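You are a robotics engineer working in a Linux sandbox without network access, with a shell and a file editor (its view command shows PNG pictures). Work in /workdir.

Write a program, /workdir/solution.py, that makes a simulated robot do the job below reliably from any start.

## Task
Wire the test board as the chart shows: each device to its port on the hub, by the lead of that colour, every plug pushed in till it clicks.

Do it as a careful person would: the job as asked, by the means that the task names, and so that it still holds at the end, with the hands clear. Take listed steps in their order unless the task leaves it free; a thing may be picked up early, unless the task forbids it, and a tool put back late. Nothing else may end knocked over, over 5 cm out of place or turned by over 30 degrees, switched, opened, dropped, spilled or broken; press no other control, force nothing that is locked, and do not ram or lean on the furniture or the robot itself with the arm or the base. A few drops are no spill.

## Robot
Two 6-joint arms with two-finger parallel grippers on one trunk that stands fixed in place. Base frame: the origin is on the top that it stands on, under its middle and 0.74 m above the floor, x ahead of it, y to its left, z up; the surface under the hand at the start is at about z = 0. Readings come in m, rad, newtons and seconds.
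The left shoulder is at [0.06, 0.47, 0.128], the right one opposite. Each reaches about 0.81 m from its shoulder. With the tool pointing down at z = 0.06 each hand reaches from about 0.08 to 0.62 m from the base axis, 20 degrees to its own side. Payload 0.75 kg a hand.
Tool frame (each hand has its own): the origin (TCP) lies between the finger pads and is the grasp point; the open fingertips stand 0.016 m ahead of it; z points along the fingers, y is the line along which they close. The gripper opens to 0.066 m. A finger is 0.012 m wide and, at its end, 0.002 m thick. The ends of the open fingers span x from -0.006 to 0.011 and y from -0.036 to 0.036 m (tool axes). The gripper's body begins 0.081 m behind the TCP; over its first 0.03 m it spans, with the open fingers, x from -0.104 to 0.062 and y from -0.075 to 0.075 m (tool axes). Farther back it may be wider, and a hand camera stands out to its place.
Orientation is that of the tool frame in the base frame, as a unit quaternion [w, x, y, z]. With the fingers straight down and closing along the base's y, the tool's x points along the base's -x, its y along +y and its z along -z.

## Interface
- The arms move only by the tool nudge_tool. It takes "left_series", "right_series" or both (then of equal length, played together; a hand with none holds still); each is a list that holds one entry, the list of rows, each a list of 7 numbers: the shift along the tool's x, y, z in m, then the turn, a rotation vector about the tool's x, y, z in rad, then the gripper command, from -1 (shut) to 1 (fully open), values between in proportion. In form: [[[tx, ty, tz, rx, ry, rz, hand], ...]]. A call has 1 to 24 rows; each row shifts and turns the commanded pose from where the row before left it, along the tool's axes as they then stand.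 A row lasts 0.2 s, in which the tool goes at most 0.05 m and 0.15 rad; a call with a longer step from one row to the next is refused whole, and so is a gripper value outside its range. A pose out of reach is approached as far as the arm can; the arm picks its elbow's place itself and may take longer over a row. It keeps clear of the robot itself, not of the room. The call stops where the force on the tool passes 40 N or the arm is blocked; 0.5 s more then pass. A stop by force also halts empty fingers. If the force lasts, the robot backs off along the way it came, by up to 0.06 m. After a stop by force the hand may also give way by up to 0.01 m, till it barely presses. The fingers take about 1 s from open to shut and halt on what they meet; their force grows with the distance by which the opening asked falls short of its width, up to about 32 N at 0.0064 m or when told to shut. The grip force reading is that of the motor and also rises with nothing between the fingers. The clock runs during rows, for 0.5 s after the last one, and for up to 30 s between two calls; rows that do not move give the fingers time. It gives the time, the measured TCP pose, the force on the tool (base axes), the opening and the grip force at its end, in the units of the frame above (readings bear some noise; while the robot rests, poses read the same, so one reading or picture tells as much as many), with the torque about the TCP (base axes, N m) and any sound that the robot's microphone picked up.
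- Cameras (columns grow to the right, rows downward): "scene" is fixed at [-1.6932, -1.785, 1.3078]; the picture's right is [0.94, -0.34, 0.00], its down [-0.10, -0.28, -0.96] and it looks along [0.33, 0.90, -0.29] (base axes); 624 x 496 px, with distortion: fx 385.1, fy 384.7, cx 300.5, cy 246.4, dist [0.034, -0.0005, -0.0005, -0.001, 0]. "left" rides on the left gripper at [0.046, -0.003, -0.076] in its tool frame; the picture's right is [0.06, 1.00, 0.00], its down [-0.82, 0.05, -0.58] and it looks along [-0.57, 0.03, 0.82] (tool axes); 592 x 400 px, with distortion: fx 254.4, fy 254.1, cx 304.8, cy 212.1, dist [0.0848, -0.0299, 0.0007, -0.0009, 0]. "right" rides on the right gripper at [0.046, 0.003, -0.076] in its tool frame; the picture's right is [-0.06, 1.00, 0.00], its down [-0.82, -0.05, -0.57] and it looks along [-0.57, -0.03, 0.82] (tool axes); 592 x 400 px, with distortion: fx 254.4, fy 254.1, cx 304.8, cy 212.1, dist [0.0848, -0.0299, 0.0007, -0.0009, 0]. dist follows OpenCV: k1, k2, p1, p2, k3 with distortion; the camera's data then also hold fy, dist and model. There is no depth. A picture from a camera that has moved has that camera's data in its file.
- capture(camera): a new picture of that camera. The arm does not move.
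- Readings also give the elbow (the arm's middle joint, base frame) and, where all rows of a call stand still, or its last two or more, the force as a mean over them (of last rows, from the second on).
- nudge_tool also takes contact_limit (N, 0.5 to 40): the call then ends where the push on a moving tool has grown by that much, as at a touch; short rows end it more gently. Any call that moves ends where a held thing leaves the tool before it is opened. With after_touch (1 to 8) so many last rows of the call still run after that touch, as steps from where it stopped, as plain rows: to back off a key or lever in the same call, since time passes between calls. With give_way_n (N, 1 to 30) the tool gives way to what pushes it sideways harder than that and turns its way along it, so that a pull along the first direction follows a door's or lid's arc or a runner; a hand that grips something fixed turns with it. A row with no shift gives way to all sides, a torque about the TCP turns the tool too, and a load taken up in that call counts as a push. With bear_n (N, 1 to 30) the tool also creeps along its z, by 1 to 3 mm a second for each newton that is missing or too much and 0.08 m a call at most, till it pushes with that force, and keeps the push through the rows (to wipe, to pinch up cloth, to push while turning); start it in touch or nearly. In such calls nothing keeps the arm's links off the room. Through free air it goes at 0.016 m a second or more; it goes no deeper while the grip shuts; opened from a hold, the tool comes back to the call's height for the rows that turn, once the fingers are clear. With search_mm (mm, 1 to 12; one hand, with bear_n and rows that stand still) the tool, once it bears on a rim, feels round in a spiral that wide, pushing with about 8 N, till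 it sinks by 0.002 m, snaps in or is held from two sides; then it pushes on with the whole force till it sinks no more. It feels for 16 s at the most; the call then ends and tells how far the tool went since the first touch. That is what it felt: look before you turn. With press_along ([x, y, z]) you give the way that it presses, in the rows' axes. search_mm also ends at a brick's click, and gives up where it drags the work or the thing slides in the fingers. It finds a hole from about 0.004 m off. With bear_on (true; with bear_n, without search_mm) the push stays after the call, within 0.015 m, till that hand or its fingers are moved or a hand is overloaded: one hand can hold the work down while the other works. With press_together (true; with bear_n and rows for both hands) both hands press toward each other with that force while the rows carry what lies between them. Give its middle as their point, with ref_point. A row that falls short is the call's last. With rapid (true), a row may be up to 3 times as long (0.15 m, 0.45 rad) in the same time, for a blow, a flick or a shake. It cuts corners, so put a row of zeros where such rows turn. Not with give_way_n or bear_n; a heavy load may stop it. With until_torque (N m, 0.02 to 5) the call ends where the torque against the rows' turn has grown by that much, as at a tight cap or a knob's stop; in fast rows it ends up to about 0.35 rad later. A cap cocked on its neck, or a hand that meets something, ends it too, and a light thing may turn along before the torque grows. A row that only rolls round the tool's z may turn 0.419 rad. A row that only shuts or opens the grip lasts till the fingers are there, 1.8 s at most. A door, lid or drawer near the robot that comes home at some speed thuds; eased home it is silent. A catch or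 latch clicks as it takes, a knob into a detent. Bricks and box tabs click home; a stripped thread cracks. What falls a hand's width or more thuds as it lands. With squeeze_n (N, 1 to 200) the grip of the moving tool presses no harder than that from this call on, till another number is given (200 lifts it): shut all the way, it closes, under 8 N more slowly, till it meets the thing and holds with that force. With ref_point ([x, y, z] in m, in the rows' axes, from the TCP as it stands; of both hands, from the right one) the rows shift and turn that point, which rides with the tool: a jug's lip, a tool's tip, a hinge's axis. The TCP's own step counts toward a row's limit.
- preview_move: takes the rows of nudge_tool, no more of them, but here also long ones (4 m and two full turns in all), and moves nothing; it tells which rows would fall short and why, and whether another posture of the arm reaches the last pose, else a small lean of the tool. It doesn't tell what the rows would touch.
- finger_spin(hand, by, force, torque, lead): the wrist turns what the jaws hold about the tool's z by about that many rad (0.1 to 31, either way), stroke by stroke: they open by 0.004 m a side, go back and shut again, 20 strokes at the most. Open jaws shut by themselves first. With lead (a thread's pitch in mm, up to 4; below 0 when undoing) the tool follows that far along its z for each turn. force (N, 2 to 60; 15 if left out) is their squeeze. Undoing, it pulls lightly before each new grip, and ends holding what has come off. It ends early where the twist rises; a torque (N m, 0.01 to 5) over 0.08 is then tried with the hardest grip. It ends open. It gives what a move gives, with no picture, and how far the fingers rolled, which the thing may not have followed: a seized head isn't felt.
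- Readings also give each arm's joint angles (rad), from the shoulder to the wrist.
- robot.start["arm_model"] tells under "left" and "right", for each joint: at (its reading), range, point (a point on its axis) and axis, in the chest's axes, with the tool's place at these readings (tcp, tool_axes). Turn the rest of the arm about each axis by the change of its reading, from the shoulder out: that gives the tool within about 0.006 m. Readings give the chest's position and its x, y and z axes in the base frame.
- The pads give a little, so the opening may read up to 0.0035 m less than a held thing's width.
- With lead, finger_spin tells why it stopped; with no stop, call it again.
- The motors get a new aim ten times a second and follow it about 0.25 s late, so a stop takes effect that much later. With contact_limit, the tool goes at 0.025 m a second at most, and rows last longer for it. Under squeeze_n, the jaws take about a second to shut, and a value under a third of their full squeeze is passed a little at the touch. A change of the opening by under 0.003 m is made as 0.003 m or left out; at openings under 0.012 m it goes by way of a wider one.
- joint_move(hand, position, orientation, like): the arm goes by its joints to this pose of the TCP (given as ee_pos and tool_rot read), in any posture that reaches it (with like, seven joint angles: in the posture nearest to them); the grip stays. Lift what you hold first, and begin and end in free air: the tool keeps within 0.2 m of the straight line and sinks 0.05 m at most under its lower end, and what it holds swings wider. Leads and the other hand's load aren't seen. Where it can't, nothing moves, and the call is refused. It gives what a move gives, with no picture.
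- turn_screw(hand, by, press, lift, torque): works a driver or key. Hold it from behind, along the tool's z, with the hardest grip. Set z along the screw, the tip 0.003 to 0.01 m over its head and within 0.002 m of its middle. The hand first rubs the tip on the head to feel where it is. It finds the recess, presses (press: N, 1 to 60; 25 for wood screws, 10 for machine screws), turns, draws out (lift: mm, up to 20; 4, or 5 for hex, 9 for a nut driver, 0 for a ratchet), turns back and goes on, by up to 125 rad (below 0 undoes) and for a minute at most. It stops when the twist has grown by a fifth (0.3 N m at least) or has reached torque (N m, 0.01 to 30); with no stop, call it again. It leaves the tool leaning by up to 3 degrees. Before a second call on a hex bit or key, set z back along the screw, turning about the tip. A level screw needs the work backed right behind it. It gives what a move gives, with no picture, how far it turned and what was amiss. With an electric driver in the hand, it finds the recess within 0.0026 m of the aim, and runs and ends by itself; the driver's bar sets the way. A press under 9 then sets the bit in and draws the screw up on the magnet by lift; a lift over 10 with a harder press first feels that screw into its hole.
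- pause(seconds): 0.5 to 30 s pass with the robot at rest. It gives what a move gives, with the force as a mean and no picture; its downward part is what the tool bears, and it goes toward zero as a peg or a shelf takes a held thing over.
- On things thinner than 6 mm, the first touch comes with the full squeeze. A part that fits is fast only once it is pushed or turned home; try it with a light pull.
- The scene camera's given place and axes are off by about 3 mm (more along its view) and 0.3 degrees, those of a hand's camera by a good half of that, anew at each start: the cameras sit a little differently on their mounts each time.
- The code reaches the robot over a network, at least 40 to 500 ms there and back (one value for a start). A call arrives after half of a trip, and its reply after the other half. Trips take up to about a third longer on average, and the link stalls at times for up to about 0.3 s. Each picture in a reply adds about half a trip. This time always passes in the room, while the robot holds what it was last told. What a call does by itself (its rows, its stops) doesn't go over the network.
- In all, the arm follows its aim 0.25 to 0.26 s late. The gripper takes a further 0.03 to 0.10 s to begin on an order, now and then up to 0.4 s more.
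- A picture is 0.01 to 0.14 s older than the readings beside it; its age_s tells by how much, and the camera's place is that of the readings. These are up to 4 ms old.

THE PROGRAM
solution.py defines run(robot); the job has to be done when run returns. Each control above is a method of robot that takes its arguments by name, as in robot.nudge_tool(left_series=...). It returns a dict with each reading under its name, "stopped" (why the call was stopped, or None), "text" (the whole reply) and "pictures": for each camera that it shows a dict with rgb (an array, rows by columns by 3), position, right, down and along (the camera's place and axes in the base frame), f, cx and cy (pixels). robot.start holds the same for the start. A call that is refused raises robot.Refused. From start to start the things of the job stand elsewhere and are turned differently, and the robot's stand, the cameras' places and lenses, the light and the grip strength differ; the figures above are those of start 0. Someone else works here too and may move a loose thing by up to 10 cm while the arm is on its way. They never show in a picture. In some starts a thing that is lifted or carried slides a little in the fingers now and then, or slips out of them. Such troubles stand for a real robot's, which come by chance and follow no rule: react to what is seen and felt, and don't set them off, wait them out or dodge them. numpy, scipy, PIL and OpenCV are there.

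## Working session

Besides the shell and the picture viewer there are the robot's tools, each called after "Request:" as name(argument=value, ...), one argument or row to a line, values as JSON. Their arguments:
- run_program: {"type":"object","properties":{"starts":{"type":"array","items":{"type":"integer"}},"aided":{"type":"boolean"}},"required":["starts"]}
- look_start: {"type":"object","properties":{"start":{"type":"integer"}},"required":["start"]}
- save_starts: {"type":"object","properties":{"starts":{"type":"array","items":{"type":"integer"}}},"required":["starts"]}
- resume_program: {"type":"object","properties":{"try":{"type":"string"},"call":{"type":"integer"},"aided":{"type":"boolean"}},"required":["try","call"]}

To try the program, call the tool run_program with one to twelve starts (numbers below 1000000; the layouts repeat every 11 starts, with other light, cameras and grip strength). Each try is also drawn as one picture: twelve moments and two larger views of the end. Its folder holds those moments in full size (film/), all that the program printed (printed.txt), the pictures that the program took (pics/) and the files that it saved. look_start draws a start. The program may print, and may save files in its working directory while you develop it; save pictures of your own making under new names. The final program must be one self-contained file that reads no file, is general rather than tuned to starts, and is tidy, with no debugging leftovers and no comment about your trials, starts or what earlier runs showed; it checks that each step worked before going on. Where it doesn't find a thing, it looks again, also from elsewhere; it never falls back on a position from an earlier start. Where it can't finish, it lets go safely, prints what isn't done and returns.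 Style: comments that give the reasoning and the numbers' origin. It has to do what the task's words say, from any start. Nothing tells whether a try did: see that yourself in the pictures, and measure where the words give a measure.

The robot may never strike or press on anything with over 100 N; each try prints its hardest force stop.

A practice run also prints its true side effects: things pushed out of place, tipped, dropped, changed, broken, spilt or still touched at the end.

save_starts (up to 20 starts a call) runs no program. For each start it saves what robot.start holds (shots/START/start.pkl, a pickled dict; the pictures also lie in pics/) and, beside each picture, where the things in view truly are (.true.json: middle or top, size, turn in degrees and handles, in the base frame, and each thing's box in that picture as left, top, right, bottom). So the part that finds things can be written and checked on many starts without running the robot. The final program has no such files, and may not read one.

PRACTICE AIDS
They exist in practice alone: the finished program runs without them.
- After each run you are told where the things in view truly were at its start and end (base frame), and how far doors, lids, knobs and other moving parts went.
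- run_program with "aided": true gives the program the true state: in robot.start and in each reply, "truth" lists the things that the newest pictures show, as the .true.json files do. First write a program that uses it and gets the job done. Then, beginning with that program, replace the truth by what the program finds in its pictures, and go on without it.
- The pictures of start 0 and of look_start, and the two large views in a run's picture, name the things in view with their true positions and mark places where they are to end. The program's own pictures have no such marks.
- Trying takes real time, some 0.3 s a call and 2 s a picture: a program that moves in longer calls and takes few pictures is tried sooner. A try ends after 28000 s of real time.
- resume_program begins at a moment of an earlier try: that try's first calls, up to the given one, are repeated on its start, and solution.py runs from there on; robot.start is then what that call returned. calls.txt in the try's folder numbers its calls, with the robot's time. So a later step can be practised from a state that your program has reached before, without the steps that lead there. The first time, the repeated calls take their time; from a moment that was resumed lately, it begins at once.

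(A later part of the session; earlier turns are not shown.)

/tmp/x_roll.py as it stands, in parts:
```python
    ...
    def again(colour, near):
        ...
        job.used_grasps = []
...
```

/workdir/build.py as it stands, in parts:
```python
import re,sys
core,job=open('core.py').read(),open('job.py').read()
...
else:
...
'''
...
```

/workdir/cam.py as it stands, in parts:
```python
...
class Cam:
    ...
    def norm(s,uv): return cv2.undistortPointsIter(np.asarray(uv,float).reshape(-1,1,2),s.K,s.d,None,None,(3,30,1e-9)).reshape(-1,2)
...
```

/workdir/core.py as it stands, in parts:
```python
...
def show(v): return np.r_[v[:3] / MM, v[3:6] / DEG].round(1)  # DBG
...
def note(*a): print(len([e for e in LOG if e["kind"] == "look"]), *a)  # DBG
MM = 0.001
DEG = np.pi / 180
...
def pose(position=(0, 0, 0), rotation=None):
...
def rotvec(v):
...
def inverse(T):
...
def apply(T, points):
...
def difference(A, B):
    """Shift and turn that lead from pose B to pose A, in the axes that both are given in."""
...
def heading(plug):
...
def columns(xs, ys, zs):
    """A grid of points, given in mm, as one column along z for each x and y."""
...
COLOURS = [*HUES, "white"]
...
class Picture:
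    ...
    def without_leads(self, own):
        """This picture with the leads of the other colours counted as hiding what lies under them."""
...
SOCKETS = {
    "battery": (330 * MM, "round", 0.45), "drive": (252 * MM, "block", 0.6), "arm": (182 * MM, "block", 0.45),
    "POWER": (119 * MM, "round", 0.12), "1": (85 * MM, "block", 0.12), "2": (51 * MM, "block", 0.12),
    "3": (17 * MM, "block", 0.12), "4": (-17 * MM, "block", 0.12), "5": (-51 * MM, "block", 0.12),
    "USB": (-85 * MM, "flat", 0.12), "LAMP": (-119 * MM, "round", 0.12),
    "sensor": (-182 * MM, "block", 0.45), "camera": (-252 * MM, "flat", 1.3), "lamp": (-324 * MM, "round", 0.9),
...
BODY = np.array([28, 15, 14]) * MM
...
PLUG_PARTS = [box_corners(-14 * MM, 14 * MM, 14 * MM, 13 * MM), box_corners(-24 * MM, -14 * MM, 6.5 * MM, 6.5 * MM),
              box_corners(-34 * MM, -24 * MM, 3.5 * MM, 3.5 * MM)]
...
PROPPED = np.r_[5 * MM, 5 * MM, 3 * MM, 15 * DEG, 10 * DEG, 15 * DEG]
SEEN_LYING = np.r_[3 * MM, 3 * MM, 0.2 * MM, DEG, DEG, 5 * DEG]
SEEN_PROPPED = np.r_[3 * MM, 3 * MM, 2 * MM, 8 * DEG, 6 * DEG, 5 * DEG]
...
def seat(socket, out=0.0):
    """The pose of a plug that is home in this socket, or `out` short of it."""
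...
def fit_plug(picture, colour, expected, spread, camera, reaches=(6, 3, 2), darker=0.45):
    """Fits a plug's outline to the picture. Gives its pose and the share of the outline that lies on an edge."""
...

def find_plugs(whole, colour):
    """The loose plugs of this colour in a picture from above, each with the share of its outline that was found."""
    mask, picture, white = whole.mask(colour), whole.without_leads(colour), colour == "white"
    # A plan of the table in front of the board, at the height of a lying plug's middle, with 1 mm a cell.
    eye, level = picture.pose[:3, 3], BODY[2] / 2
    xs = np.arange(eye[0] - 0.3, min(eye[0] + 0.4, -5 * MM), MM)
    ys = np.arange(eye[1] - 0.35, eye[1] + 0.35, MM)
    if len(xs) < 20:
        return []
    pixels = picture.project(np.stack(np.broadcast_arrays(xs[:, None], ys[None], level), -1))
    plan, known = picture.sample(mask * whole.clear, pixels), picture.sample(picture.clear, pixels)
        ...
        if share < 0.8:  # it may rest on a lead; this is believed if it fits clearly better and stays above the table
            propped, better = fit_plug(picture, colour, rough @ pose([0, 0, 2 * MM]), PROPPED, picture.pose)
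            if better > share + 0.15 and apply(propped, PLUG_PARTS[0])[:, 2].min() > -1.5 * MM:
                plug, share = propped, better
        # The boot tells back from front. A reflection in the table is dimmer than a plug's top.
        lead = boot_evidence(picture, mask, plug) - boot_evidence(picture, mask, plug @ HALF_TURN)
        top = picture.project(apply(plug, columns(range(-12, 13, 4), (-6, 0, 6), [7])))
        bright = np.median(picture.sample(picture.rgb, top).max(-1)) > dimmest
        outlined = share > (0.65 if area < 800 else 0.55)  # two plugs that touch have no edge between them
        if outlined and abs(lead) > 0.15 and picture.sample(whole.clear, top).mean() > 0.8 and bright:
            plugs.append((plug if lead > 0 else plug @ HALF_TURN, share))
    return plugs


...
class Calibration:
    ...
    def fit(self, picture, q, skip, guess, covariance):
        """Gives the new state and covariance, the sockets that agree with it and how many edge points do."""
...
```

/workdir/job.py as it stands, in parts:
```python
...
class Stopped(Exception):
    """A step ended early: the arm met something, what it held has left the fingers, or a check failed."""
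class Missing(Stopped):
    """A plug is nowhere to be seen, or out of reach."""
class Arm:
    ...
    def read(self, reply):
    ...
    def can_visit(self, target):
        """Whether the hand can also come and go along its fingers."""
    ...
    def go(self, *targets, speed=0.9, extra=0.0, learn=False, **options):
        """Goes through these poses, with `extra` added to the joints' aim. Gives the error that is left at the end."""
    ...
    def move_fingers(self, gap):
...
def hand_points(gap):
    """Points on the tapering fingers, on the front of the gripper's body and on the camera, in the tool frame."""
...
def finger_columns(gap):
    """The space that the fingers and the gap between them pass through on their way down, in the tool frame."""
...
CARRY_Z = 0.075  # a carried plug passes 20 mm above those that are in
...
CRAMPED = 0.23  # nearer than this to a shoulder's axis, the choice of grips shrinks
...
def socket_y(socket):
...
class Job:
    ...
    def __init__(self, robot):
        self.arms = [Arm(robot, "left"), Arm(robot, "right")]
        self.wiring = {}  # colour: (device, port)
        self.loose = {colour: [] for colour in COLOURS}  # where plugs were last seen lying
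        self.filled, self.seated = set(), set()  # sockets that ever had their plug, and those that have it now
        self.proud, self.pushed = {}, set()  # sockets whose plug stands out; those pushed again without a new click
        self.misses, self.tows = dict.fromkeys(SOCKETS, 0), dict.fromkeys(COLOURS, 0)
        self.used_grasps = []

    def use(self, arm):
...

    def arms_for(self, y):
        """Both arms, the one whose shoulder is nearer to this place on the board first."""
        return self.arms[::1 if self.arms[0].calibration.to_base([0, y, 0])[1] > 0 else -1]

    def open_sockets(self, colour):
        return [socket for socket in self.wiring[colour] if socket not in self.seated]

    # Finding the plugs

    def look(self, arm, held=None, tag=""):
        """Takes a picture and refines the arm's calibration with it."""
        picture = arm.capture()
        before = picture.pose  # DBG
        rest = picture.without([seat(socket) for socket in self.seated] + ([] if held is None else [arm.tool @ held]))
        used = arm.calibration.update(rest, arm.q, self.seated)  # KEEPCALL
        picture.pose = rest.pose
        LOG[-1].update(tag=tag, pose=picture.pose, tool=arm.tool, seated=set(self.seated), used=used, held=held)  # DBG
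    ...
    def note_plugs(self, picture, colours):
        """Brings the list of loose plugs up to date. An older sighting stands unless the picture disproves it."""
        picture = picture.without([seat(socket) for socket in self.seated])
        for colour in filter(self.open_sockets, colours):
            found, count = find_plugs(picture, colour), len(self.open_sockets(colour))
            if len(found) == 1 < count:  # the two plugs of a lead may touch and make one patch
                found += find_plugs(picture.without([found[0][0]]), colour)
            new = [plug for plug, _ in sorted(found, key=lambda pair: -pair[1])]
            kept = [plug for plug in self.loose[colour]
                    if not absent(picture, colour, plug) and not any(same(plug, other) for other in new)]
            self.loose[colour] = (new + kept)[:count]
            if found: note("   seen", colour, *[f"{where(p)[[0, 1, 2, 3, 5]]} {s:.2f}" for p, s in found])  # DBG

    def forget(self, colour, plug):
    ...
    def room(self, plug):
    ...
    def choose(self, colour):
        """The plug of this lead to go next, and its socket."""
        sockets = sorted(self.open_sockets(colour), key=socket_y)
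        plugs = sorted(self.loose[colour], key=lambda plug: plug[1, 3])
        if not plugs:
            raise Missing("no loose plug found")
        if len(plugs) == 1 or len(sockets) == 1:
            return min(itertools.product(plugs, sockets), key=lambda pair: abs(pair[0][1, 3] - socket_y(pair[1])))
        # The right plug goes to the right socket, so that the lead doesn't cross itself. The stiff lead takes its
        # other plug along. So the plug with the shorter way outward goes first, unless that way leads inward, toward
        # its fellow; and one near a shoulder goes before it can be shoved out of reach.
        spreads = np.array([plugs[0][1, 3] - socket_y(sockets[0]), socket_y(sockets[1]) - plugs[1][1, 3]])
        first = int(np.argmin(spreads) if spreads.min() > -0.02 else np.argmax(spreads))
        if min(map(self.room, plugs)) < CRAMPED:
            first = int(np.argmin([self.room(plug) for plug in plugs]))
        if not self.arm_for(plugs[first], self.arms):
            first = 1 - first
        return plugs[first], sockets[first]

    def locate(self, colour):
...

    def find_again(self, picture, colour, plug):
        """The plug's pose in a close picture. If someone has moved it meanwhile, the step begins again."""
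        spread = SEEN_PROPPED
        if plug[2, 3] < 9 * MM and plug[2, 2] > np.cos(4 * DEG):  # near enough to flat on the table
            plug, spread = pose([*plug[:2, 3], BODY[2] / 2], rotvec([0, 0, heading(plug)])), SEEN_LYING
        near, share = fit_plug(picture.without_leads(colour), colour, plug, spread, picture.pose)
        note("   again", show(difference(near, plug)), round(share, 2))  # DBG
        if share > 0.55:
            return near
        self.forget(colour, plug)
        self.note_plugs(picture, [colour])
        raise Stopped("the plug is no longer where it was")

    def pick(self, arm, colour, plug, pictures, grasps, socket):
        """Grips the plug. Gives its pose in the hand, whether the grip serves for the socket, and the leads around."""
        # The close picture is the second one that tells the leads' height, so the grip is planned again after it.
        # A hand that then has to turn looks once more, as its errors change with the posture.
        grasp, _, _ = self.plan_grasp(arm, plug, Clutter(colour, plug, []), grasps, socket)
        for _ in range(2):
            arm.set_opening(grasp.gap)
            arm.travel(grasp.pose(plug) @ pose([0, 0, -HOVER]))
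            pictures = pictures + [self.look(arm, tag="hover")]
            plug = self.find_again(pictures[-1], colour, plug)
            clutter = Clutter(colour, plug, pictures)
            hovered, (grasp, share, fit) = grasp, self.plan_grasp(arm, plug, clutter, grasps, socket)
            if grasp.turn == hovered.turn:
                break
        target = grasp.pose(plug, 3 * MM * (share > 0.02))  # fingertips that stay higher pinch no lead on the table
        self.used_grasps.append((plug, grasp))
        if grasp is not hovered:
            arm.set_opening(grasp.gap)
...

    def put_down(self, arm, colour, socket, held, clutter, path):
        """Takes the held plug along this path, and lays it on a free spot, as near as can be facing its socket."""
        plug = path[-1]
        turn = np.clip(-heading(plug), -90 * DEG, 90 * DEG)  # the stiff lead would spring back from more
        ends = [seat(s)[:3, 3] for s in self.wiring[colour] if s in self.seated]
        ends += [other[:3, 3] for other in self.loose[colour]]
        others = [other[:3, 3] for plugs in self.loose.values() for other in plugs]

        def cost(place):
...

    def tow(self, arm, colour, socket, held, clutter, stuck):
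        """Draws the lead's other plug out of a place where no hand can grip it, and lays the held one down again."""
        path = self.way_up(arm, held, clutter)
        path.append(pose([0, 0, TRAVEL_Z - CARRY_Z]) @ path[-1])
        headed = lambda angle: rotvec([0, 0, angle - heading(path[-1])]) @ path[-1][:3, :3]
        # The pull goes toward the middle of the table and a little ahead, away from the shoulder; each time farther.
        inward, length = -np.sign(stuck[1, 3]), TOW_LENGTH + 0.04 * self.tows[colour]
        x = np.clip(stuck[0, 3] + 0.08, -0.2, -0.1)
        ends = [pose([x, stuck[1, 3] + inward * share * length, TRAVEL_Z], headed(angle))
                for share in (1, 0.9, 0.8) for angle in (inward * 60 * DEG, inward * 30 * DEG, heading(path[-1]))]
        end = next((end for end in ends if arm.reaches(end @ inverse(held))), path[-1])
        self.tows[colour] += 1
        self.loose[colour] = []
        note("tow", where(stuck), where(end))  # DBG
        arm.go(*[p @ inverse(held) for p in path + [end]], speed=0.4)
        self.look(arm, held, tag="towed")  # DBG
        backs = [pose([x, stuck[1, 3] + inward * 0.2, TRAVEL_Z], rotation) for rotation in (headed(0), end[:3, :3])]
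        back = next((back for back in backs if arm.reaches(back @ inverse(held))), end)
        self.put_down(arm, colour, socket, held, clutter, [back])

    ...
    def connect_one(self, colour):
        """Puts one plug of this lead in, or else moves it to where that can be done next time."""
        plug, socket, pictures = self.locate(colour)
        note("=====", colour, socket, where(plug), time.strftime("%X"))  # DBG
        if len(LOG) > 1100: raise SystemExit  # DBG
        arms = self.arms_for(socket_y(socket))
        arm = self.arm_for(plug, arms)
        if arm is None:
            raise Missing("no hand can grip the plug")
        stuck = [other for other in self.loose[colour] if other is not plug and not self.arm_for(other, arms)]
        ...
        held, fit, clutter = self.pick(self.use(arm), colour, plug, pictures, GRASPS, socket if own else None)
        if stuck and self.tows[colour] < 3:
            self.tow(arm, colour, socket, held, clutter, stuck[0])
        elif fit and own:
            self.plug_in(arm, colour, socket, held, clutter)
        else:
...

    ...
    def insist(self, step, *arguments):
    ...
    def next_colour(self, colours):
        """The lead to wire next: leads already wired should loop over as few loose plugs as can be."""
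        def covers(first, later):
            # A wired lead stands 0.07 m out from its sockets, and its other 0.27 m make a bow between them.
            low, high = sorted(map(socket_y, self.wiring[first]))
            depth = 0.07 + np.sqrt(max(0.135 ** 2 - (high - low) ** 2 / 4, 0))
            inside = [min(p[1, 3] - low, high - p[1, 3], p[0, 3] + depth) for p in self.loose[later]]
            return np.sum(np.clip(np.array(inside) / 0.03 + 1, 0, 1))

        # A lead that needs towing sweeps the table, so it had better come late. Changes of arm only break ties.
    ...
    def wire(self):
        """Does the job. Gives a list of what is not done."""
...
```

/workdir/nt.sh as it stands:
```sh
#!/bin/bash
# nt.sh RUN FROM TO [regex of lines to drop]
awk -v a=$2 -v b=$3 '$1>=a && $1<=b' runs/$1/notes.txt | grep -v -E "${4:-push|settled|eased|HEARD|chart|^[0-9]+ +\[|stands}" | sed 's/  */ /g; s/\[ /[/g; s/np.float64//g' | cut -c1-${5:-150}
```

View /workdir/v/a.png

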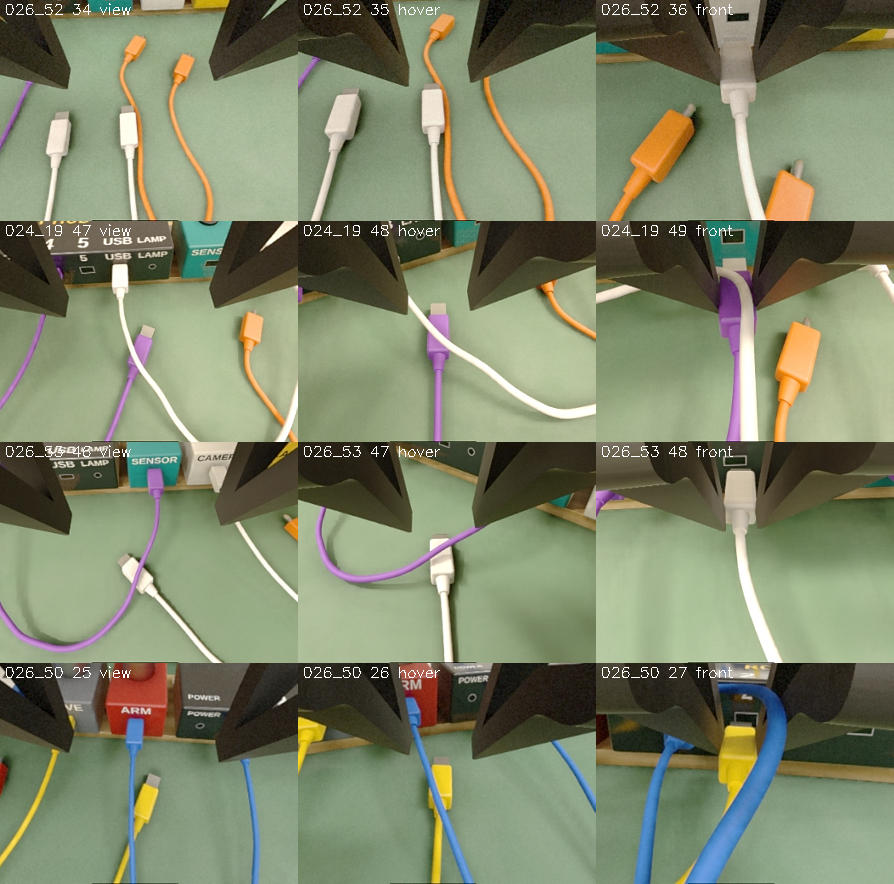

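```bash
cd /workdir && python - <<'EOF'
def rep(s,a,b):
    assert s.count(a)==1,(s.count(a),a)
    return s.replace(a,b)
c=open('core.py').read()
c=rep(c,'''def find_plugs(whole, colour):
    """The loose plugs of this colour in a picture from above, each with the share of its outline that was found."""
''','''def find_plugs(whole, colour, leeway=0.0):
    """The loose plugs of this colour in a picture from above, each with the share of its outline that was found.

    With `leeway`, that much less of the outline will do.
    """
''')
c=rep(c,'''        outlined = share > (0.65 if area < 800 else 0.55)  # two''','''        outlined = share + leeway > (0.65 if area < 800 else 0.55)  # two''')
open('core.py','w').write(c)

s=open('job.py').read()
s=rep(s,'''        self.misses, self.tows = dict.fromkeys(SOCKETS, 0), dict.fromkeys(COLOURS, 0)
        self.used_grasps = []
''','''        self.misses, self.used_grasps = dict.fromkeys(SOCKETS, 0), []
        self.tows, self.dodges = dict.fromkeys(COLOURS, 0), dict.fromkeys(COLOURS, 0)
        # A plug in a heap shows little of its outline. So each failure to make one out lowers the proof asked for.
        self.leeway = dict.fromkeys(COLOURS, 0.0)
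''')
s=rep(s,'''    # Finding the plugs
''','''    def in_bow(self, colour, point):
        """1 for a point that this lead loops round once it is wired, falling to 0 at 0.03 m outside."""
        # A wired lead stands 0.07 m out from its sockets, and its other 0.27 m make a bow between them.
        low, high = sorted(map(socket_y, self.wiring[colour]))
        depth = 0.07 + np.sqrt(max(0.135 ** 2 - (high - low) ** 2 / 4, 0))
        return np.clip(min(point[1] - low, high - point[1], point[0] + depth) / 0.03 + 1, 0, 1)

    # Finding the plugs
''')
s=rep(s,'''        def covers(first, later):
            # A wired lead stands 0.07 m out from its sockets, and its other 0.27 m make a bow between them.
            low, high = sorted(map(socket_y, self.wiring[first]))
            depth = 0.07 + np.sqrt(max(0.135 ** 2 - (high - low) ** 2 / 4, 0))
            inside = [min(p[1, 3] - low, high - p[1, 3], p[0, 3] + depth) for p in self.loose[later]]
            return np.sum(np.clip(np.array(inside) / 0.03 + 1, 0, 1))
''','''        def covers(first, later):
            return sum(self.in_bow(first, plug[:3, 3]) for plug in self.loose[later])
''')
s=rep(s,'''            found, count = find_plugs(picture, colour), len(self.open_sockets(colour))
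''','''            found, count = find_plugs(picture, colour, self.leeway[colour]), len(self.open_sockets(colour))
''')
s=rep(s,'''        if not plugs:
            raise Missing("no loose plug found")
''','''        if not plugs:
            self.leeway[colour] += 0.2
            raise Missing("no loose plug found")
''')
s=rep(s,'''        # The right plug goes to the right socket, so that the lead doesn't cross itself. The stiff lead takes its
        # other plug along. So the plug with the shorter way outward goes first, unless that way leads inward, toward
        # its fellow; and one near a shoulder goes before it can be shoved out of reach.
        spreads = np.array([plugs[0][1, 3] - socket_y(sockets[0]), socket_y(sockets[1]) - plugs[1][1, 3]])
        first = int(np.argmin(spreads) if spreads.min() > -0.02 else np.argmax(spreads))
        if min(map(self.room, plugs)) < CRAMPED:
            first = int(np.argmin([self.room(plug) for plug in plugs]))
''','''        # The right plug goes to the right socket, so that the lead doesn't cross itself. The stiff lead takes its
        # other plug along, so the plug with the shorter way outward goes first. If that way leads inward, it would
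        # end above its fellow. Then the fellow goes first, whose long way also draws it off from a shoulder. A short
        # way shoves the other plug sideways instead, so one near a shoulder goes before it can get out of reach.
        spreads = np.array([plugs[0][1, 3] - socket_y(sockets[0]), socket_y(sockets[1]) - plugs[1][1, 3]])
        first = int(np.argmin(spreads))
        if spreads[first] < -0.02:
            first = 1 - first
        elif min(map(self.room, plugs)) < CRAMPED:
            first = int(np.argmin([self.room(plug) for plug in plugs]))
''')
s=rep(s,'''    def find_again(self, picture, colour, plug):
        """The plug's pose in a close picture. If someone has moved it meanwhile, the step begins again."""
        spread = SEEN_PROPPED
        if plug[2, 3] < 9 * MM and plug[2, 2] > np.cos(4 * DEG):  # near enough to flat on the table
            plug, spread = pose([*plug[:2, 3], BODY[2] / 2], rotvec([0, 0, heading(plug)])), SEEN_LYING
        near, share = fit_plug(picture.without_leads(colour), colour, plug, spread, picture.pose)
        note("   again", show(difference(near, plug)), round(share, 2))  # DBG
        if share > 0.55:
            return near
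        self.forget(colour, plug)
        self.note_plugs(picture, [colour])
''','''    def find_again(self, pictures, colour, plug):
        """The plug's pose in the last, close picture. If someone has moved it meanwhile, the step begins again."""
        picture, spread = pictures[-1].without_leads(colour), SEEN_PROPPED
        if plug[2, 3] < 9 * MM and plug[2, 2] > np.cos(4 * DEG):  # near enough to flat on the table
            plug, spread = pose([*plug[:2, 3], BODY[2] / 2], rotvec([0, 0, heading(plug)])), SEEN_LYING
        fits = [fit_plug(picture, colour, plug, spread, picture.pose)]
        if fits[0][1] < 0.55:  # it may lie on another plug, higher up on the first picture's line of sight
            sight = pictures[0].pose[:3, 3] - plug[:3, 3]
            fits += [fit_plug(picture, colour, pose(sight * rise / sight[2]) @ plug, PROPPED, picture.pose)
                     for rise in (BODY[2] / 2, BODY[2])]
        near, share = max(fits, key=lambda fit: fit[1])
        note("   again", show(difference(near, plug)), [round(f[1], 2) for f in fits])  # DBG
        if share + self.leeway[colour] > 0.55:
            return near
        self.forget(colour, plug)
        self.note_plugs(pictures[-1], [colour])
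        self.leeway[colour] += 0.05
''')
s=rep(s,'''self.find_again(pictures[-1], colour, plug)''','''self.find_again(pictures, colour, plug)''')
s=rep(s,'''        self.forget(colour, plug)
        if arm.gap < 1.5 * MM:
            raise Stopped("the fingers closed on nothing")
''','''        self.forget(colour, plug)
        if arm.gap < 1.5 * MM:
            raise Stopped("the fingers closed on nothing")
        self.leeway[colour] = 0.0
''')
old=s[s.index('    def put_down('):s.index('    def tow(')]
new='''    def put_down(self, arm, colour, socket, held, clutter, path, hooked=False):
        """Takes the held plug along this path, and lays it on a free spot, as near as can be facing its socket.

        If another lead is hooked between the fingers, the plug stays low and goes only a short way, best to the
        outside of that lead's bow. The stiff lead springs back once the fingers have gone.
        """
        plug = path[-1]
        turn = np.clip(-heading(plug), -90 * DEG, 90 * DEG)  # the stiff lead would spring back from more
        ends = [seat(s)[:3, 3] for s in self.wiring[colour] if s in self.seated]
        ends += [other[:3, 3] for other in self.loose[colour]]
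        others = [other[:3, 3] for plugs in self.loose.values() for other in plugs]
        wired = [other for other in self.wiring if not self.open_sockets(other)]

        def cost(place):
            """Worst are leads in the way of the next grip, and a spread of over 0.2 m, where the lead pulls back."""
            crowd = clutter.share(place + columns(np.arange(-18, 29, 3), np.arange(-20, 21, 3), np.arange(-6, 60, 4)))
            stretch = sum(max(np.linalg.norm(place - end) - 0.2, 0) for end in ends)
            near = sum(np.linalg.norm(place - other) < 0.045 for other in others)
            near += sum(np.linalg.norm(place - tried[:3, 3]) < 0.02 for tried, _ in self.used_grasps) / 4
            way = np.linalg.norm((place - plug[:3, 3])[:2])
            detour = 4 * way + 2 * abs(place[1] - socket_y(socket))
            if hooked:
                detour = 15 * way + sum(self.in_bow(other, place) for other in wired)
            return 10 * crowd + 30 * stretch + near + detour

        places = [np.array([x, plug[1, 3] + y, BODY[2] / 2])
                  for x in np.arange(-0.09, -0.22, -0.02) for y in np.arange(-0.2, 0.21, 0.02)]
        spots = [(rating + (1 - share) * abs(turn), pose(place, rotvec([0, 0, share * turn]) @ plug[:3, :3]))
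                 for place, rating in zip(places, map(cost, places)) for share in (1, 0.6, 0.3, 0)]
        spots.sort(key=lambda pair: pair[0])
        spot = next((spot for _, spot in spots if arm.can_visit(spot @ inverse(held))), None)
        if spot is None:
            raise Stopped("no place to lay the plug down")
        # It is let go when the plug or a fingertip, whichever is lower, is 1.5 mm above the table.
        above = pose([0, 0, (plug[2, 3] if hooked else CARRY_Z) - spot[2, 3]]) @ spot
        lowest = np.r_[apply(above @ inverse(held), hand_points(arm.gap)), apply(above, PLUG_PARTS[0])][:, 2].min()
        note("put down", spot[:3, 3] / MM, round(cost(spot[:3, 3]), 2), "hooked" * hooked)  # DBG
        path = path + [above, pose([0, 0, 0.012 - lowest]) @ above]
        arm.go(*[p @ inverse(held) for p in path], speed=0.6, learn=True)
        arm.go(pose([0, 0, 1.5 * MM - lowest]) @ above @ inverse(held), speed=0.3)
        self.loose[colour].append(pose(spot[:3, 3], rotvec([0, 0, heading(above)])))
        arm.move_fingers(0.028)

'''
s=s.replace(old,new)
s=rep(s,'''        if stuck and self.tows[colour] < 3:
            self.tow(arm, colour, socket, held, clutter, stuck[0])
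        elif fit and own:
''','''        # A 5 mm lead that runs lengthwise between the fingers crosses an eighth to a quarter of their way.
        hooked = clutter.share(apply(arm.tool, finger_columns(0.021))) > 0.1
        if stuck and self.tows[colour] < 3:
            self.tow(arm, colour, socket, held, clutter, stuck[0])
        elif hooked and self.dodges[colour] < 3:
            self.dodges[colour] += 1
            self.put_down(arm, colour, socket, held, clutter, [pose([0, 0, 0.012]) @ arm.tool @ held], hooked)
        elif fit and own:
''')
open('job.py','w').write(s)
EOF
python build.py debug
```

```text
1763 lines
```

```bash
cd /workdir && python - <<'EOF'
s=open('job.py').read()
a='''        turn = np.clip(-heading(plug), -90 * DEG, 90 * DEG)  # the stiff lead would spring back from more
'''
b='''        turn = 0 if hooked else np.clip(-heading(plug), -90 * DEG, 90 * DEG)  # its stiff lead springs back from more
'''
assert a in s
open('job.py','w').write(s.replace(a,b))
EOF
python build.py debug
```

```text
1763 lines
```

Request:
run_program(
  starts=[77,69,72,74,78],
  aided=true,
)

```text
start 77: the program ran to its end; ended at 603 s after 321 calls; force stops 0; side effects: none; picture: runs/037_start77/film.png
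truly, at the start (base frame, m): red lead middle [0.204, 0.33, 0.003]; red plug middle [0.302, 0.359, 0.007], turned -91.0 degrees; red plug middle [0.3, 0.297, 0.007], turned -91.0 degrees; blue lead middle [0.206, 0.113, 0.003]; blue plug middle [0.3, 0.17, 0.007], turned -97.0 degrees; blue plug middle [0.292, 0.108, 0.007], turned -97.0 degrees; purple lead middle [0.117, -0.026, 0.003]; purple plug middle [0.219, -0.042, 0.007], turned -116.0 degrees; purple plug middle [0.192, -0.098, 0.007], turned -116.0 degrees; white lead middle [0.205, -0.144, 0.003]; white plug middle [0.284, -0.072, 0.007], turned -77.0 degrees; white plug middle [0.298, -0.132, 0.007], turned -77.0 degrees; orange plug middle [0.261, -0.329, 0.007], turned -111.0 degrees; orange plug middle [0.239, -0.387, 0.007], turned -111.0 degrees; wiring chart middle [0.577, -0.059, 0.133], turned -88.0 degrees
truly, at the end (base frame, m): red lead middle [0.251, 0.225, 0.028]; red plug middle [0.331, 0.33, 0.04], turned -90.0 degrees; yellow lead middle [0.249, 0.152, 0.026]; yellow plug middle [0.333, 0.252, 0.04], turned -90.0 degrees; blue lead middle [0.246, 0.106, 0.021]; blue plug middle [0.333, 0.182, 0.04], turned -90.0 degrees; purple lead middle [0.243, -0.1, 0.023]; purple plug middle [0.333, -0.017, 0.04], turned -90.0 degrees; purple plug middle [0.333, -0.182, 0.04], turned -90.0 degrees; white lead middle [0.246, -0.179, 0.021]; white plug middle [0.331, -0.085, 0.04], turned -90.0 degrees; white plug middle [0.331, -0.252, 0.04], turned -90.0 degrees; orange lead middle [0.249, -0.221, 0.026]; orange plug middle [0.331, -0.119, 0.04], turned -90.0 degrees; orange plug middle [0.331, -0.324, 0.04], turned -90.0 degrees
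All leads are plugged in as the chart shows. {'=====': 12, 'look front': 12, 'snap': 12}

start 69: the program ran to its end; ended at 871 s after 402 calls; force stops 0; side effects: none; picture: runs/037_start69/film.png
truly, at the start (base frame, m): yellow plug middle [0.22, 0.131, 0.007], turned -77.0 degrees; yellow plug middle [0.233, 0.07, 0.007], turned -77.0 degrees; blue lead middle [0.121, -0.022, 0.003]; blue plug middle [0.215, 0.02, 0.007], turned -83.0 degrees; blue plug middle [0.223, -0.041, 0.007], turned -83.0 degrees; purple lead middle [0.125, -0.117, 0.003]; purple plug middle [0.228, -0.123, 0.007], turned -111.0 degrees; purple plug middle [0.206, -0.181, 0.007], turned -111.0 degrees; white lead middle [0.137, -0.307, 0.003]; white plug middle [0.231, -0.282, 0.007], turned -93.0 degrees; white plug middle [0.228, -0.344, 0.007], turned -93.0 degrees; orange lead middle [-0.026, -0.318, 0.003]; wiring chart middle [0.522, -0.162, 0.133], turned -89.0 degrees
truly, at the end (base frame, m): red lead middle [0.2, 0.125, 0.028]; red plug middle [0.281, 0.23, 0.04], turned -90.0 degrees; yellow lead middle [0.199, 0.052, 0.024]; yellow plug middle [0.283, 0.152, 0.04], turned -90.0 degrees; yellow plug middle [0.283, -0.049, 0.04], turned -90.0 degrees; blue lead middle [0.188, 0.033, 0.02]; blue plug middle [0.283, 0.082, 0.04], turned -90.0 degrees; purple lead middle [0.193, -0.199, 0.024]; purple plug middle [0.283, -0.117, 0.04], turned -90.0 degrees; purple plug middle [0.283, -0.282, 0.04], turned -91.0 degrees; white lead middle [0.195, -0.269, 0.022]; white plug middle [0.281, -0.185, 0.04], turned -90.0 degrees; white plug middle [0.281, -0.352, 0.04], turned -90.0 degrees; orange lead middle [0.198, -0.322, 0.029]; orange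 plug middle [0.28, -0.219, 0.041], turned -90.0 degrees; orange plug middle [0.281, -0.424, 0.041], turned -90.0 degrees
All leads are plugged in as the chart shows. {'=====': 14, 'look front': 12, 'snap': 12, 'put down': 2, 'tow ': 1}

start 72: the program ran to its end; ended at 732 s after 352 calls; force stops 0; side effects: none; picture: runs/037_start72/film.png
truly, at the start (base frame, m): red lead middle [0.341, 0.274, 0.003]; red plug middle [0.428, 0.326, 0.007], turned -77.0 degrees; red plug middle [0.443, 0.266, 0.007], turned -77.0 degrees; yellow lead middle [0.338, 0.165, 0.003]; yellow plug middle [0.441, 0.179, 0.007], turned -100.0 degrees; yellow plug middle [0.43, 0.118, 0.007], turned -100.0 degrees; blue lead middle [0.333, -0.015, 0.003]; blue plug middle [0.411, 0.054, 0.007], turned -66.0 degrees; blue plug middle [0.436, -0.003, 0.007], turned -66.0 degrees; purple lead middle [0.268, -0.125, 0.003]; purple plug middle [0.367, -0.097, 0.007], turned -92.0 degrees; purple plug middle [0.365, -0.159, 0.007], turned -92.0 degrees; white lead middle [0.332, -0.198, 0.003]; white plug middle [0.437, -0.202, 0.007], turned -117.0 degrees; white plug middle [0.409, -0.258, 0.007], turned -117.0 degrees; orange lead middle [0.311, -0.382, 0.003]
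truly, at the end (base frame, m): red lead middle [0.4, 0.175, 0.028]; red plug middle [0.481, 0.28, 0.04], turned -90.0 degrees; yellow lead middle [0.398, 0.102, 0.026]; yellow plug middle [0.483, 0.202, 0.04], turned -90.0 degrees; blue lead middle [0.388, 0.083, 0.02]; blue plug middle [0.483, 0.132, 0.04], turned -90.0 degrees; purple lead middle [0.393, -0.149, 0.023]; purple plug middle [0.483, -0.232, 0.04], turned -90.0 degrees; white lead middle [0.394, -0.223, 0.021]; white plug middle [0.481, -0.302, 0.04], turned -91.0 degrees; orange lead middle [0.399, -0.271, 0.026]; orange plug middle [0.481, -0.374, 0.04], turned -90.0 degrees
All leads are plugged in as the chart shows. {'=====': 14, 'look front': 13, 'snap': 12, 'put down': 2}

start 74: the program ran to its end; ended at 709 s after 326 calls; force stops 0; side effects: none; picture: runs/037_start74/film.png
truly, at the start (base frame, m): red lead middle [0.253, 0.33, 0.003]; red plug middle [0.353, 0.346, 0.007], turned -99.0 degrees; red plug middle [0.344, 0.284, 0.007], turned -99.0 degrees; yellow plug middle [0.248, 0.199, 0.007], turned -109.0 degrees; yellow plug middle [0.227, 0.14, 0.007], turned -109.0 degrees; blue lead middle [0.195, 0.042, 0.003]; blue plug middle [0.295, 0.068, 0.007], turned -93.0 degrees; blue plug middle [0.292, 0.006, 0.007], turned -92.0 degrees; purple lead middle [0.228, -0.052, 0.003]; purple plug middle [0.331, -0.041, 0.007], turned -102.0 degrees; purple plug middle [0.318, -0.102, 0.007], turned -102.0 degrees; white lead middle [0.142, -0.172, 0.003]; orange lead middle [0.23, -0.228, 0.003]; orange plug middle [0.336, -0.212, 0.007], turned -121.0 degrees; orange plug middle [0.304, -0.265, 0.007], turned -121.0 degrees; wiring chart middle [0.641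, 0.041, 0.133], turned -90.0 degrees
truly, at the end (base frame, m): red lead middle [0.301, 0.225, 0.024]; red plug middle [0.381, 0.33, 0.04], turned -90.0 degrees; yellow lead middle [0.3, 0.152, 0.021]; yellow plug middle [0.383, 0.252, 0.04], turned -90.0 degrees; blue lead middle [0.287, 0.135, 0.022]; blue plug middle [0.383, 0.182, 0.04], turned -90.0 degrees; purple lead middle [0.293, -0.098, 0.022]; purple plug middle [0.383, -0.182, 0.04], turned -90.0 degrees; white lead middle [0.294, -0.167, 0.022]; white plug middle [0.381, -0.085, 0.04], turned -90.0 degrees; orange lead middle [0.304, -0.23, 0.025]; orange plug middle [0.381, -0.119, 0.04], turned -90.0 degrees; orange plug middle [0.381, -0.324, 0.04], turned -90.0 degrees
All leads are plugged in as the chart shows. {'=====': 14, 'rescue': 1, 'look front': 12, 'snap': 12, 'put down': 2}

start 78: the program ran to its end; ended at 941 s after 651 calls; force stops 0; side effects: none; picture: runs/037_start78/film.png
truly, at the start (base frame, m): yellow plug middle [0.127, 0.2, 0.007], turned -84.0 degrees; yellow plug middle [0.133, 0.139, 0.007], turned -84.0 degrees; blue lead middle [0.106, 0.116, 0.003]; blue plug middle [0.204, 0.149, 0.007], turned -119.0 degrees; blue plug middle [0.175, 0.094, 0.007], turned -119.0 degrees; purple lead middle [0.123, -0.039, 0.003]; purple plug middle [0.223, -0.017, 0.007], turned -95.0 degrees; purple plug middle [0.218, -0.079, 0.007], turned -95.0 degrees; white lead middle [0.052, -0.21, 0.003]; white plug middle [0.15, -0.184, 0.007], turned -93.0 degrees; orange plug middle [0.214, -0.158, 0.007], turned -69.0 degrees; orange plug middle [0.236, -0.216, 0.007], turned -69.0 degrees; wiring chart middle [0.515, -0.134, 0.133], turned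 -91.0 degrees
truly, at the end (base frame, m): red lead middle [0.201, 0.225, 0.026]; red plug middle [0.281, 0.33, 0.04], turned -90.0 degrees; yellow lead middle [0.199, 0.152, 0.024]; yellow plug middle [0.283, 0.252, 0.04], turned -89.0 degrees; blue lead middle [0.209, 0.099, 0.022]; blue plug middle [0.283, 0.182, 0.04], turned -90.0 degrees; purple lead middle [0.193, -0.099, 0.023]; purple plug middle [0.283, -0.182, 0.04], turned -90.0 degrees; white lead middle [0.194, -0.169, 0.021]; white plug middle [0.281, -0.085, 0.04], turned -90.0 degrees; white plug middle [0.281, -0.252, 0.04], turned -90.0 degrees; orange lead middle [0.207, -0.233, 0.022]; orange plug middle [0.281, -0.119, 0.04], turned -90.0 degrees; orange plug middle [0.28, -0.324, 0.041], turned -90.0 degrees; wiring chart middle [0.515, -0.134, 0.133], turned -91.0 degrees
All leads are plugged in as the chart shows. {'=====': 13, 'look front': 12, 'snap': 12, 'put down': 1, 'tow ': 1}
```

```bash
cd /workdir && cat > /tmp/b_wire.py <<'EOF'
def body(job,arm):
    job.calibrate=lambda arm: None; job.find_wiring=lambda: None
    print(job.wire())
    for a in job.arms: job.insist(a.park)
EOF
python mkres.py 036_start209 lamp,LAMP /tmp/b_wire.py && python build.py debug /tmp/x_res.py; grep -h -E "put down" runs/037*/notes.txt; sed -n 333,336p runs/035_start209/calls.txt
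```

```text
{'red': ('battery', 'POWER'), 'orange': ('lamp', 'LAMP'), 'yellow': ('drive', '2'), 'blue': ('arm', '1'), 'purple': ('sensor', '4'), 'white': ('camera', 'USB')}
1782 lines
28 put down [-90.  153.7   7. ] 1.55 hooked
53 put down [-130.   -72.3    7. ] 0.24 
25 put down [-90.  208.8   7. ] 0.82 hooked
38 put down [ -90. -232.    7.] 0.26 
35 put down [-190. -180.    7.] 0.88 hooked
47 put down [-130.   -77.3    7. ] 0.21 
53 put down [-190.   121.6    7. ] 0.37 
333 675.0 s nudge_tool
334 678.3 s nudge_tool
335 678.4 s capture
336 680.6 s nudge_tool
```

Request:
resume_program(
  try="035_start209",
  call=334,
  aided=true,
)

```text
start 209: the program ran to its end; ended at 869 s after 123 calls; force stops 0; side effects: none; picture: runs/038_start209/film.png
truly, at the start (base frame, m): red lead middle [0.204, 0.331, 0.003]; red plug middle [0.302, 0.359, 0.007], turned -91.0 degrees; red plug middle [0.3, 0.297, 0.007], turned -91.0 degrees; yellow plug middle [0.18, 0.197, 0.007], turned -77.0 degrees; yellow plug middle [0.194, 0.136, 0.007], turned -77.0 degrees; blue lead middle [0.206, 0.113, 0.003]; blue plug middle [0.299, 0.17, 0.007], turned -97.0 degrees; blue plug middle [0.292, 0.108, 0.007], turned -97.0 degrees; purple lead middle [0.117, -0.026, 0.003]; purple plug middle [0.219, -0.042, 0.007], turned -116.0 degrees; purple plug middle [0.192, -0.098, 0.007], turned -116.0 degrees; white lead middle [0.205, -0.144, 0.003]; white plug middle [0.284, -0.072, 0.007], turned -77.0 degrees; white plug middle [0.298, -0.132, 0.007], turned -77.0 degrees; orange plug middle [0.262, -0.329, 0.007], turned -111.0 degrees; orange plug middle [0.24, -0.387, 0.007], turned -111.0 degrees
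truly, at the end (base frame, m): red lead middle [0.25, 0.224, 0.026]; red plug middle [0.33, 0.33, 0.04], turned -90.0 degrees; yellow lead middle [0.249, 0.152, 0.025]; yellow plug middle [0.333, 0.252, 0.04], turned -90.0 degrees; blue plug middle [0.333, 0.182, 0.04], turned -90.0 degrees; purple lead middle [0.243, -0.099, 0.023]; purple plug middle [0.333, -0.017, 0.04], turned -90.0 degrees; purple plug middle [0.333, -0.182, 0.04], turned -90.0 degrees; white lead middle [0.246, -0.179, 0.02]; white plug middle [0.331, -0.085, 0.04], turned -90.0 degrees; white plug middle [0.331, -0.252, 0.04], turned -90.0 degrees; orange lead middle [0.255, -0.224, 0.022]; orange plug middle [0.331, -0.119, 0.04], turned -90.0 degrees; orange plug middle [0.331, -0.324, 0.041], turned -91.0 degrees
[] {'=====': 2, 'look front': 2, 'snap': 2}
```

```bash
cd /workdir && ./nt.sh 038_start209 0 30 "push|eased|settled|stands|wider" 150; ./nt.sh 037_start69 24 33 "push|eased|settled|stands|wider|look|held" 150
```

```text
0 {'red': ('battery', 'POWER'), 'orange': ('lamp', 'LAMP'), 'yellow': ('drive', '2'), 'blue': ('arm', '1'), 'purple': ('sensor', '4'), 'white': ('came
3 seen orange [-73.6 -288.5 13.7 -4.3 -7.3] 0.58
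22 seen orange [-71.1 -293.1 7.4 1. 27.1] 0.75
22 ===== orange lamp [-71.1 -293.1 7.4 1. 0.7 27.1] 16:50:05
23 again [-5.1 0.5 14.8 -1.9 13.1 -3.9] [(0.4), (0.71), (0.77)]
23 plan right [12. 2. 0. 21. 0.] clutter 0.05 plain 0.12 bend 2.32
23 grip 0.0139 [4.3 -0.2 15. 1.3 -155.6 5.3]
23 back 0 [0.0, 0.01, 0.04, 0.1, 0.19]
24 look front ['lamp'] [-0. -0.1 -0.1 0. 0. -0. ]
24 held [0.2 0.5 0.2 0.1 -0.2 0.3] 0.88 [0.1 0.4 0.5 0.1 -0.8 0.3] 0.87 
24 again from [-0. 0.3 -0.9]
24 HEARD snap
25 seen orange [-68.5 -265.8 6.6 -0.3 33.1] 1.00
26 seen orange [-68.4 -265.8 6.4 -0.5 33.4] 0.96
26 ===== orange LAMP [-68.4 -265.8 6.4 -0.5 -0.7 33.4] 16:51:26
27 again [-0.2 -0.1 -0.1 -0.7 0.9 -0.2] [(1.0)]
27 plan right [20. -1. 0. 28. 0.] clutter 0.0 plain 0.01 bend 1.81
27 grip 0.0139 [2.3 -0.4 14.2 -0.5 -158.8 -0.4]
27 back 30 [0.33, 0.05, 0.0, 0.0, 0.0]
28 look front ['LAMP'] [0. -0. 0. 0. -0. -0.]
28 held [-0.6 0.4 -0.1 0.3 -0.2 -0. ] 0.99 [-0.6 0.4 0.1 0.3 -0.6 -0. ] 1.0 
28 HEARD snap
24 seen yellow [-77.1 230.4 6.5 -1. 11.9] 0.99 [-63.6 170.1 6.8 0.1 12. ] 0.96
24 ===== yellow drive [-77.1 230.4 6.5 -1. -0.6 11.9] 16:15:00
25 again [0.2 0.3 -0.1 -0.3 0.8 0.5] [(1.0)]
25 plan left [20. -1. 0. 28. 0.] clutter 0.0 plain 0.0 bend 2.01
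25 grip 0.0139 [2.1 0.6 13.3 0.2 -159.3 0.3]
25 back 0 [0.0, 0.0, 0.0, 0.0, 0.0]
26 HEARD snap
27 seen yellow [-59.6 172.7 6.9 0.2 -12.5] 0.87
27 seen purple [-68.3 -22.5 6.7 0.3 -22.1] 1.00
27 ===== yellow 2 [-59.6 172.7 6.9 0.2 -0.2 -12.5] 16:15:48
28 again [0.4 0. -0. 0.5 0.5 0.5] [(0.97)]
28 plan right [28. -5. 0. 28. 0.] clutter 0.09 plain 0.18 bend 1.65
28 grip 0.0139 [-1.2 -1. 20. 0. -151.5 0.6]
28 put down [-90. 153.7 7. ] 1.55 hooked
29 seen yellow [-80.6 146.2 6.6 0.8 -31.7] 0.99
29 seen purple [-68.5 -22.4 7. 0.6 -22.1] 0.98
29 ===== yellow 2 [-80.6 146.2 6.6 0.8 -0.4 -31.7] 16:16:35
30 again [0.3 -0.2 -0.1 0.6 0.8 -0.8] [(1.0)]
30 plan right [20. -1. 0. 21. 0.] clutter 0.0 plain 0.0 bend 1.59
30 grip 0.0139 [1. -0. 14.3 -0.1 -159. -0.2]
30 back 0 [0.0, 0.0, 0.0, 0.1, 0.16]
31 again from [-0. -0.5 1.5]
31 HEARD snap
32 seen red [-157.8 347. 6.3 0.5 2.8] 1.00 [-154.9 285. 6.6 0. 2.8] 1.00
32 ===== red battery [-157.8 347. 6.3 0.5 -0.2 2.8] 16:18:04
33 again [-0.2 0.1 -0.2 0.8 0.6 -0. ] [(1.0)]
33 plan left [12. -1. 0. 28. 0.] clutter 0.0 plain 0.0 bend 2.2
33 grip 0.0139 [2.9 0.3 12.8 0.3 -167.2 1.4]
33 back 0 [0.0, 0.0, 0.0, 0.0, 0.0]
```

```bash
cd /workdir && cat /tmp/x_rand.py; cp job.py old/job_037.py; cp core.py old/core_037.py; python build.py debug /tmp/x_rand.py
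```

```text
CAP = 25
_init = Job.__init__
def _new_init(self, robot):
    _init(self, robot)
    self.rng = np.random.default_rng(int(abs(robot.start["pictures"]["left"]["rgb"].sum())) % 100000)
Job.__init__ = _new_init
Job.next_colour = lambda self, colours: str(self.rng.choice(sorted(colours)))
1770 lines
```

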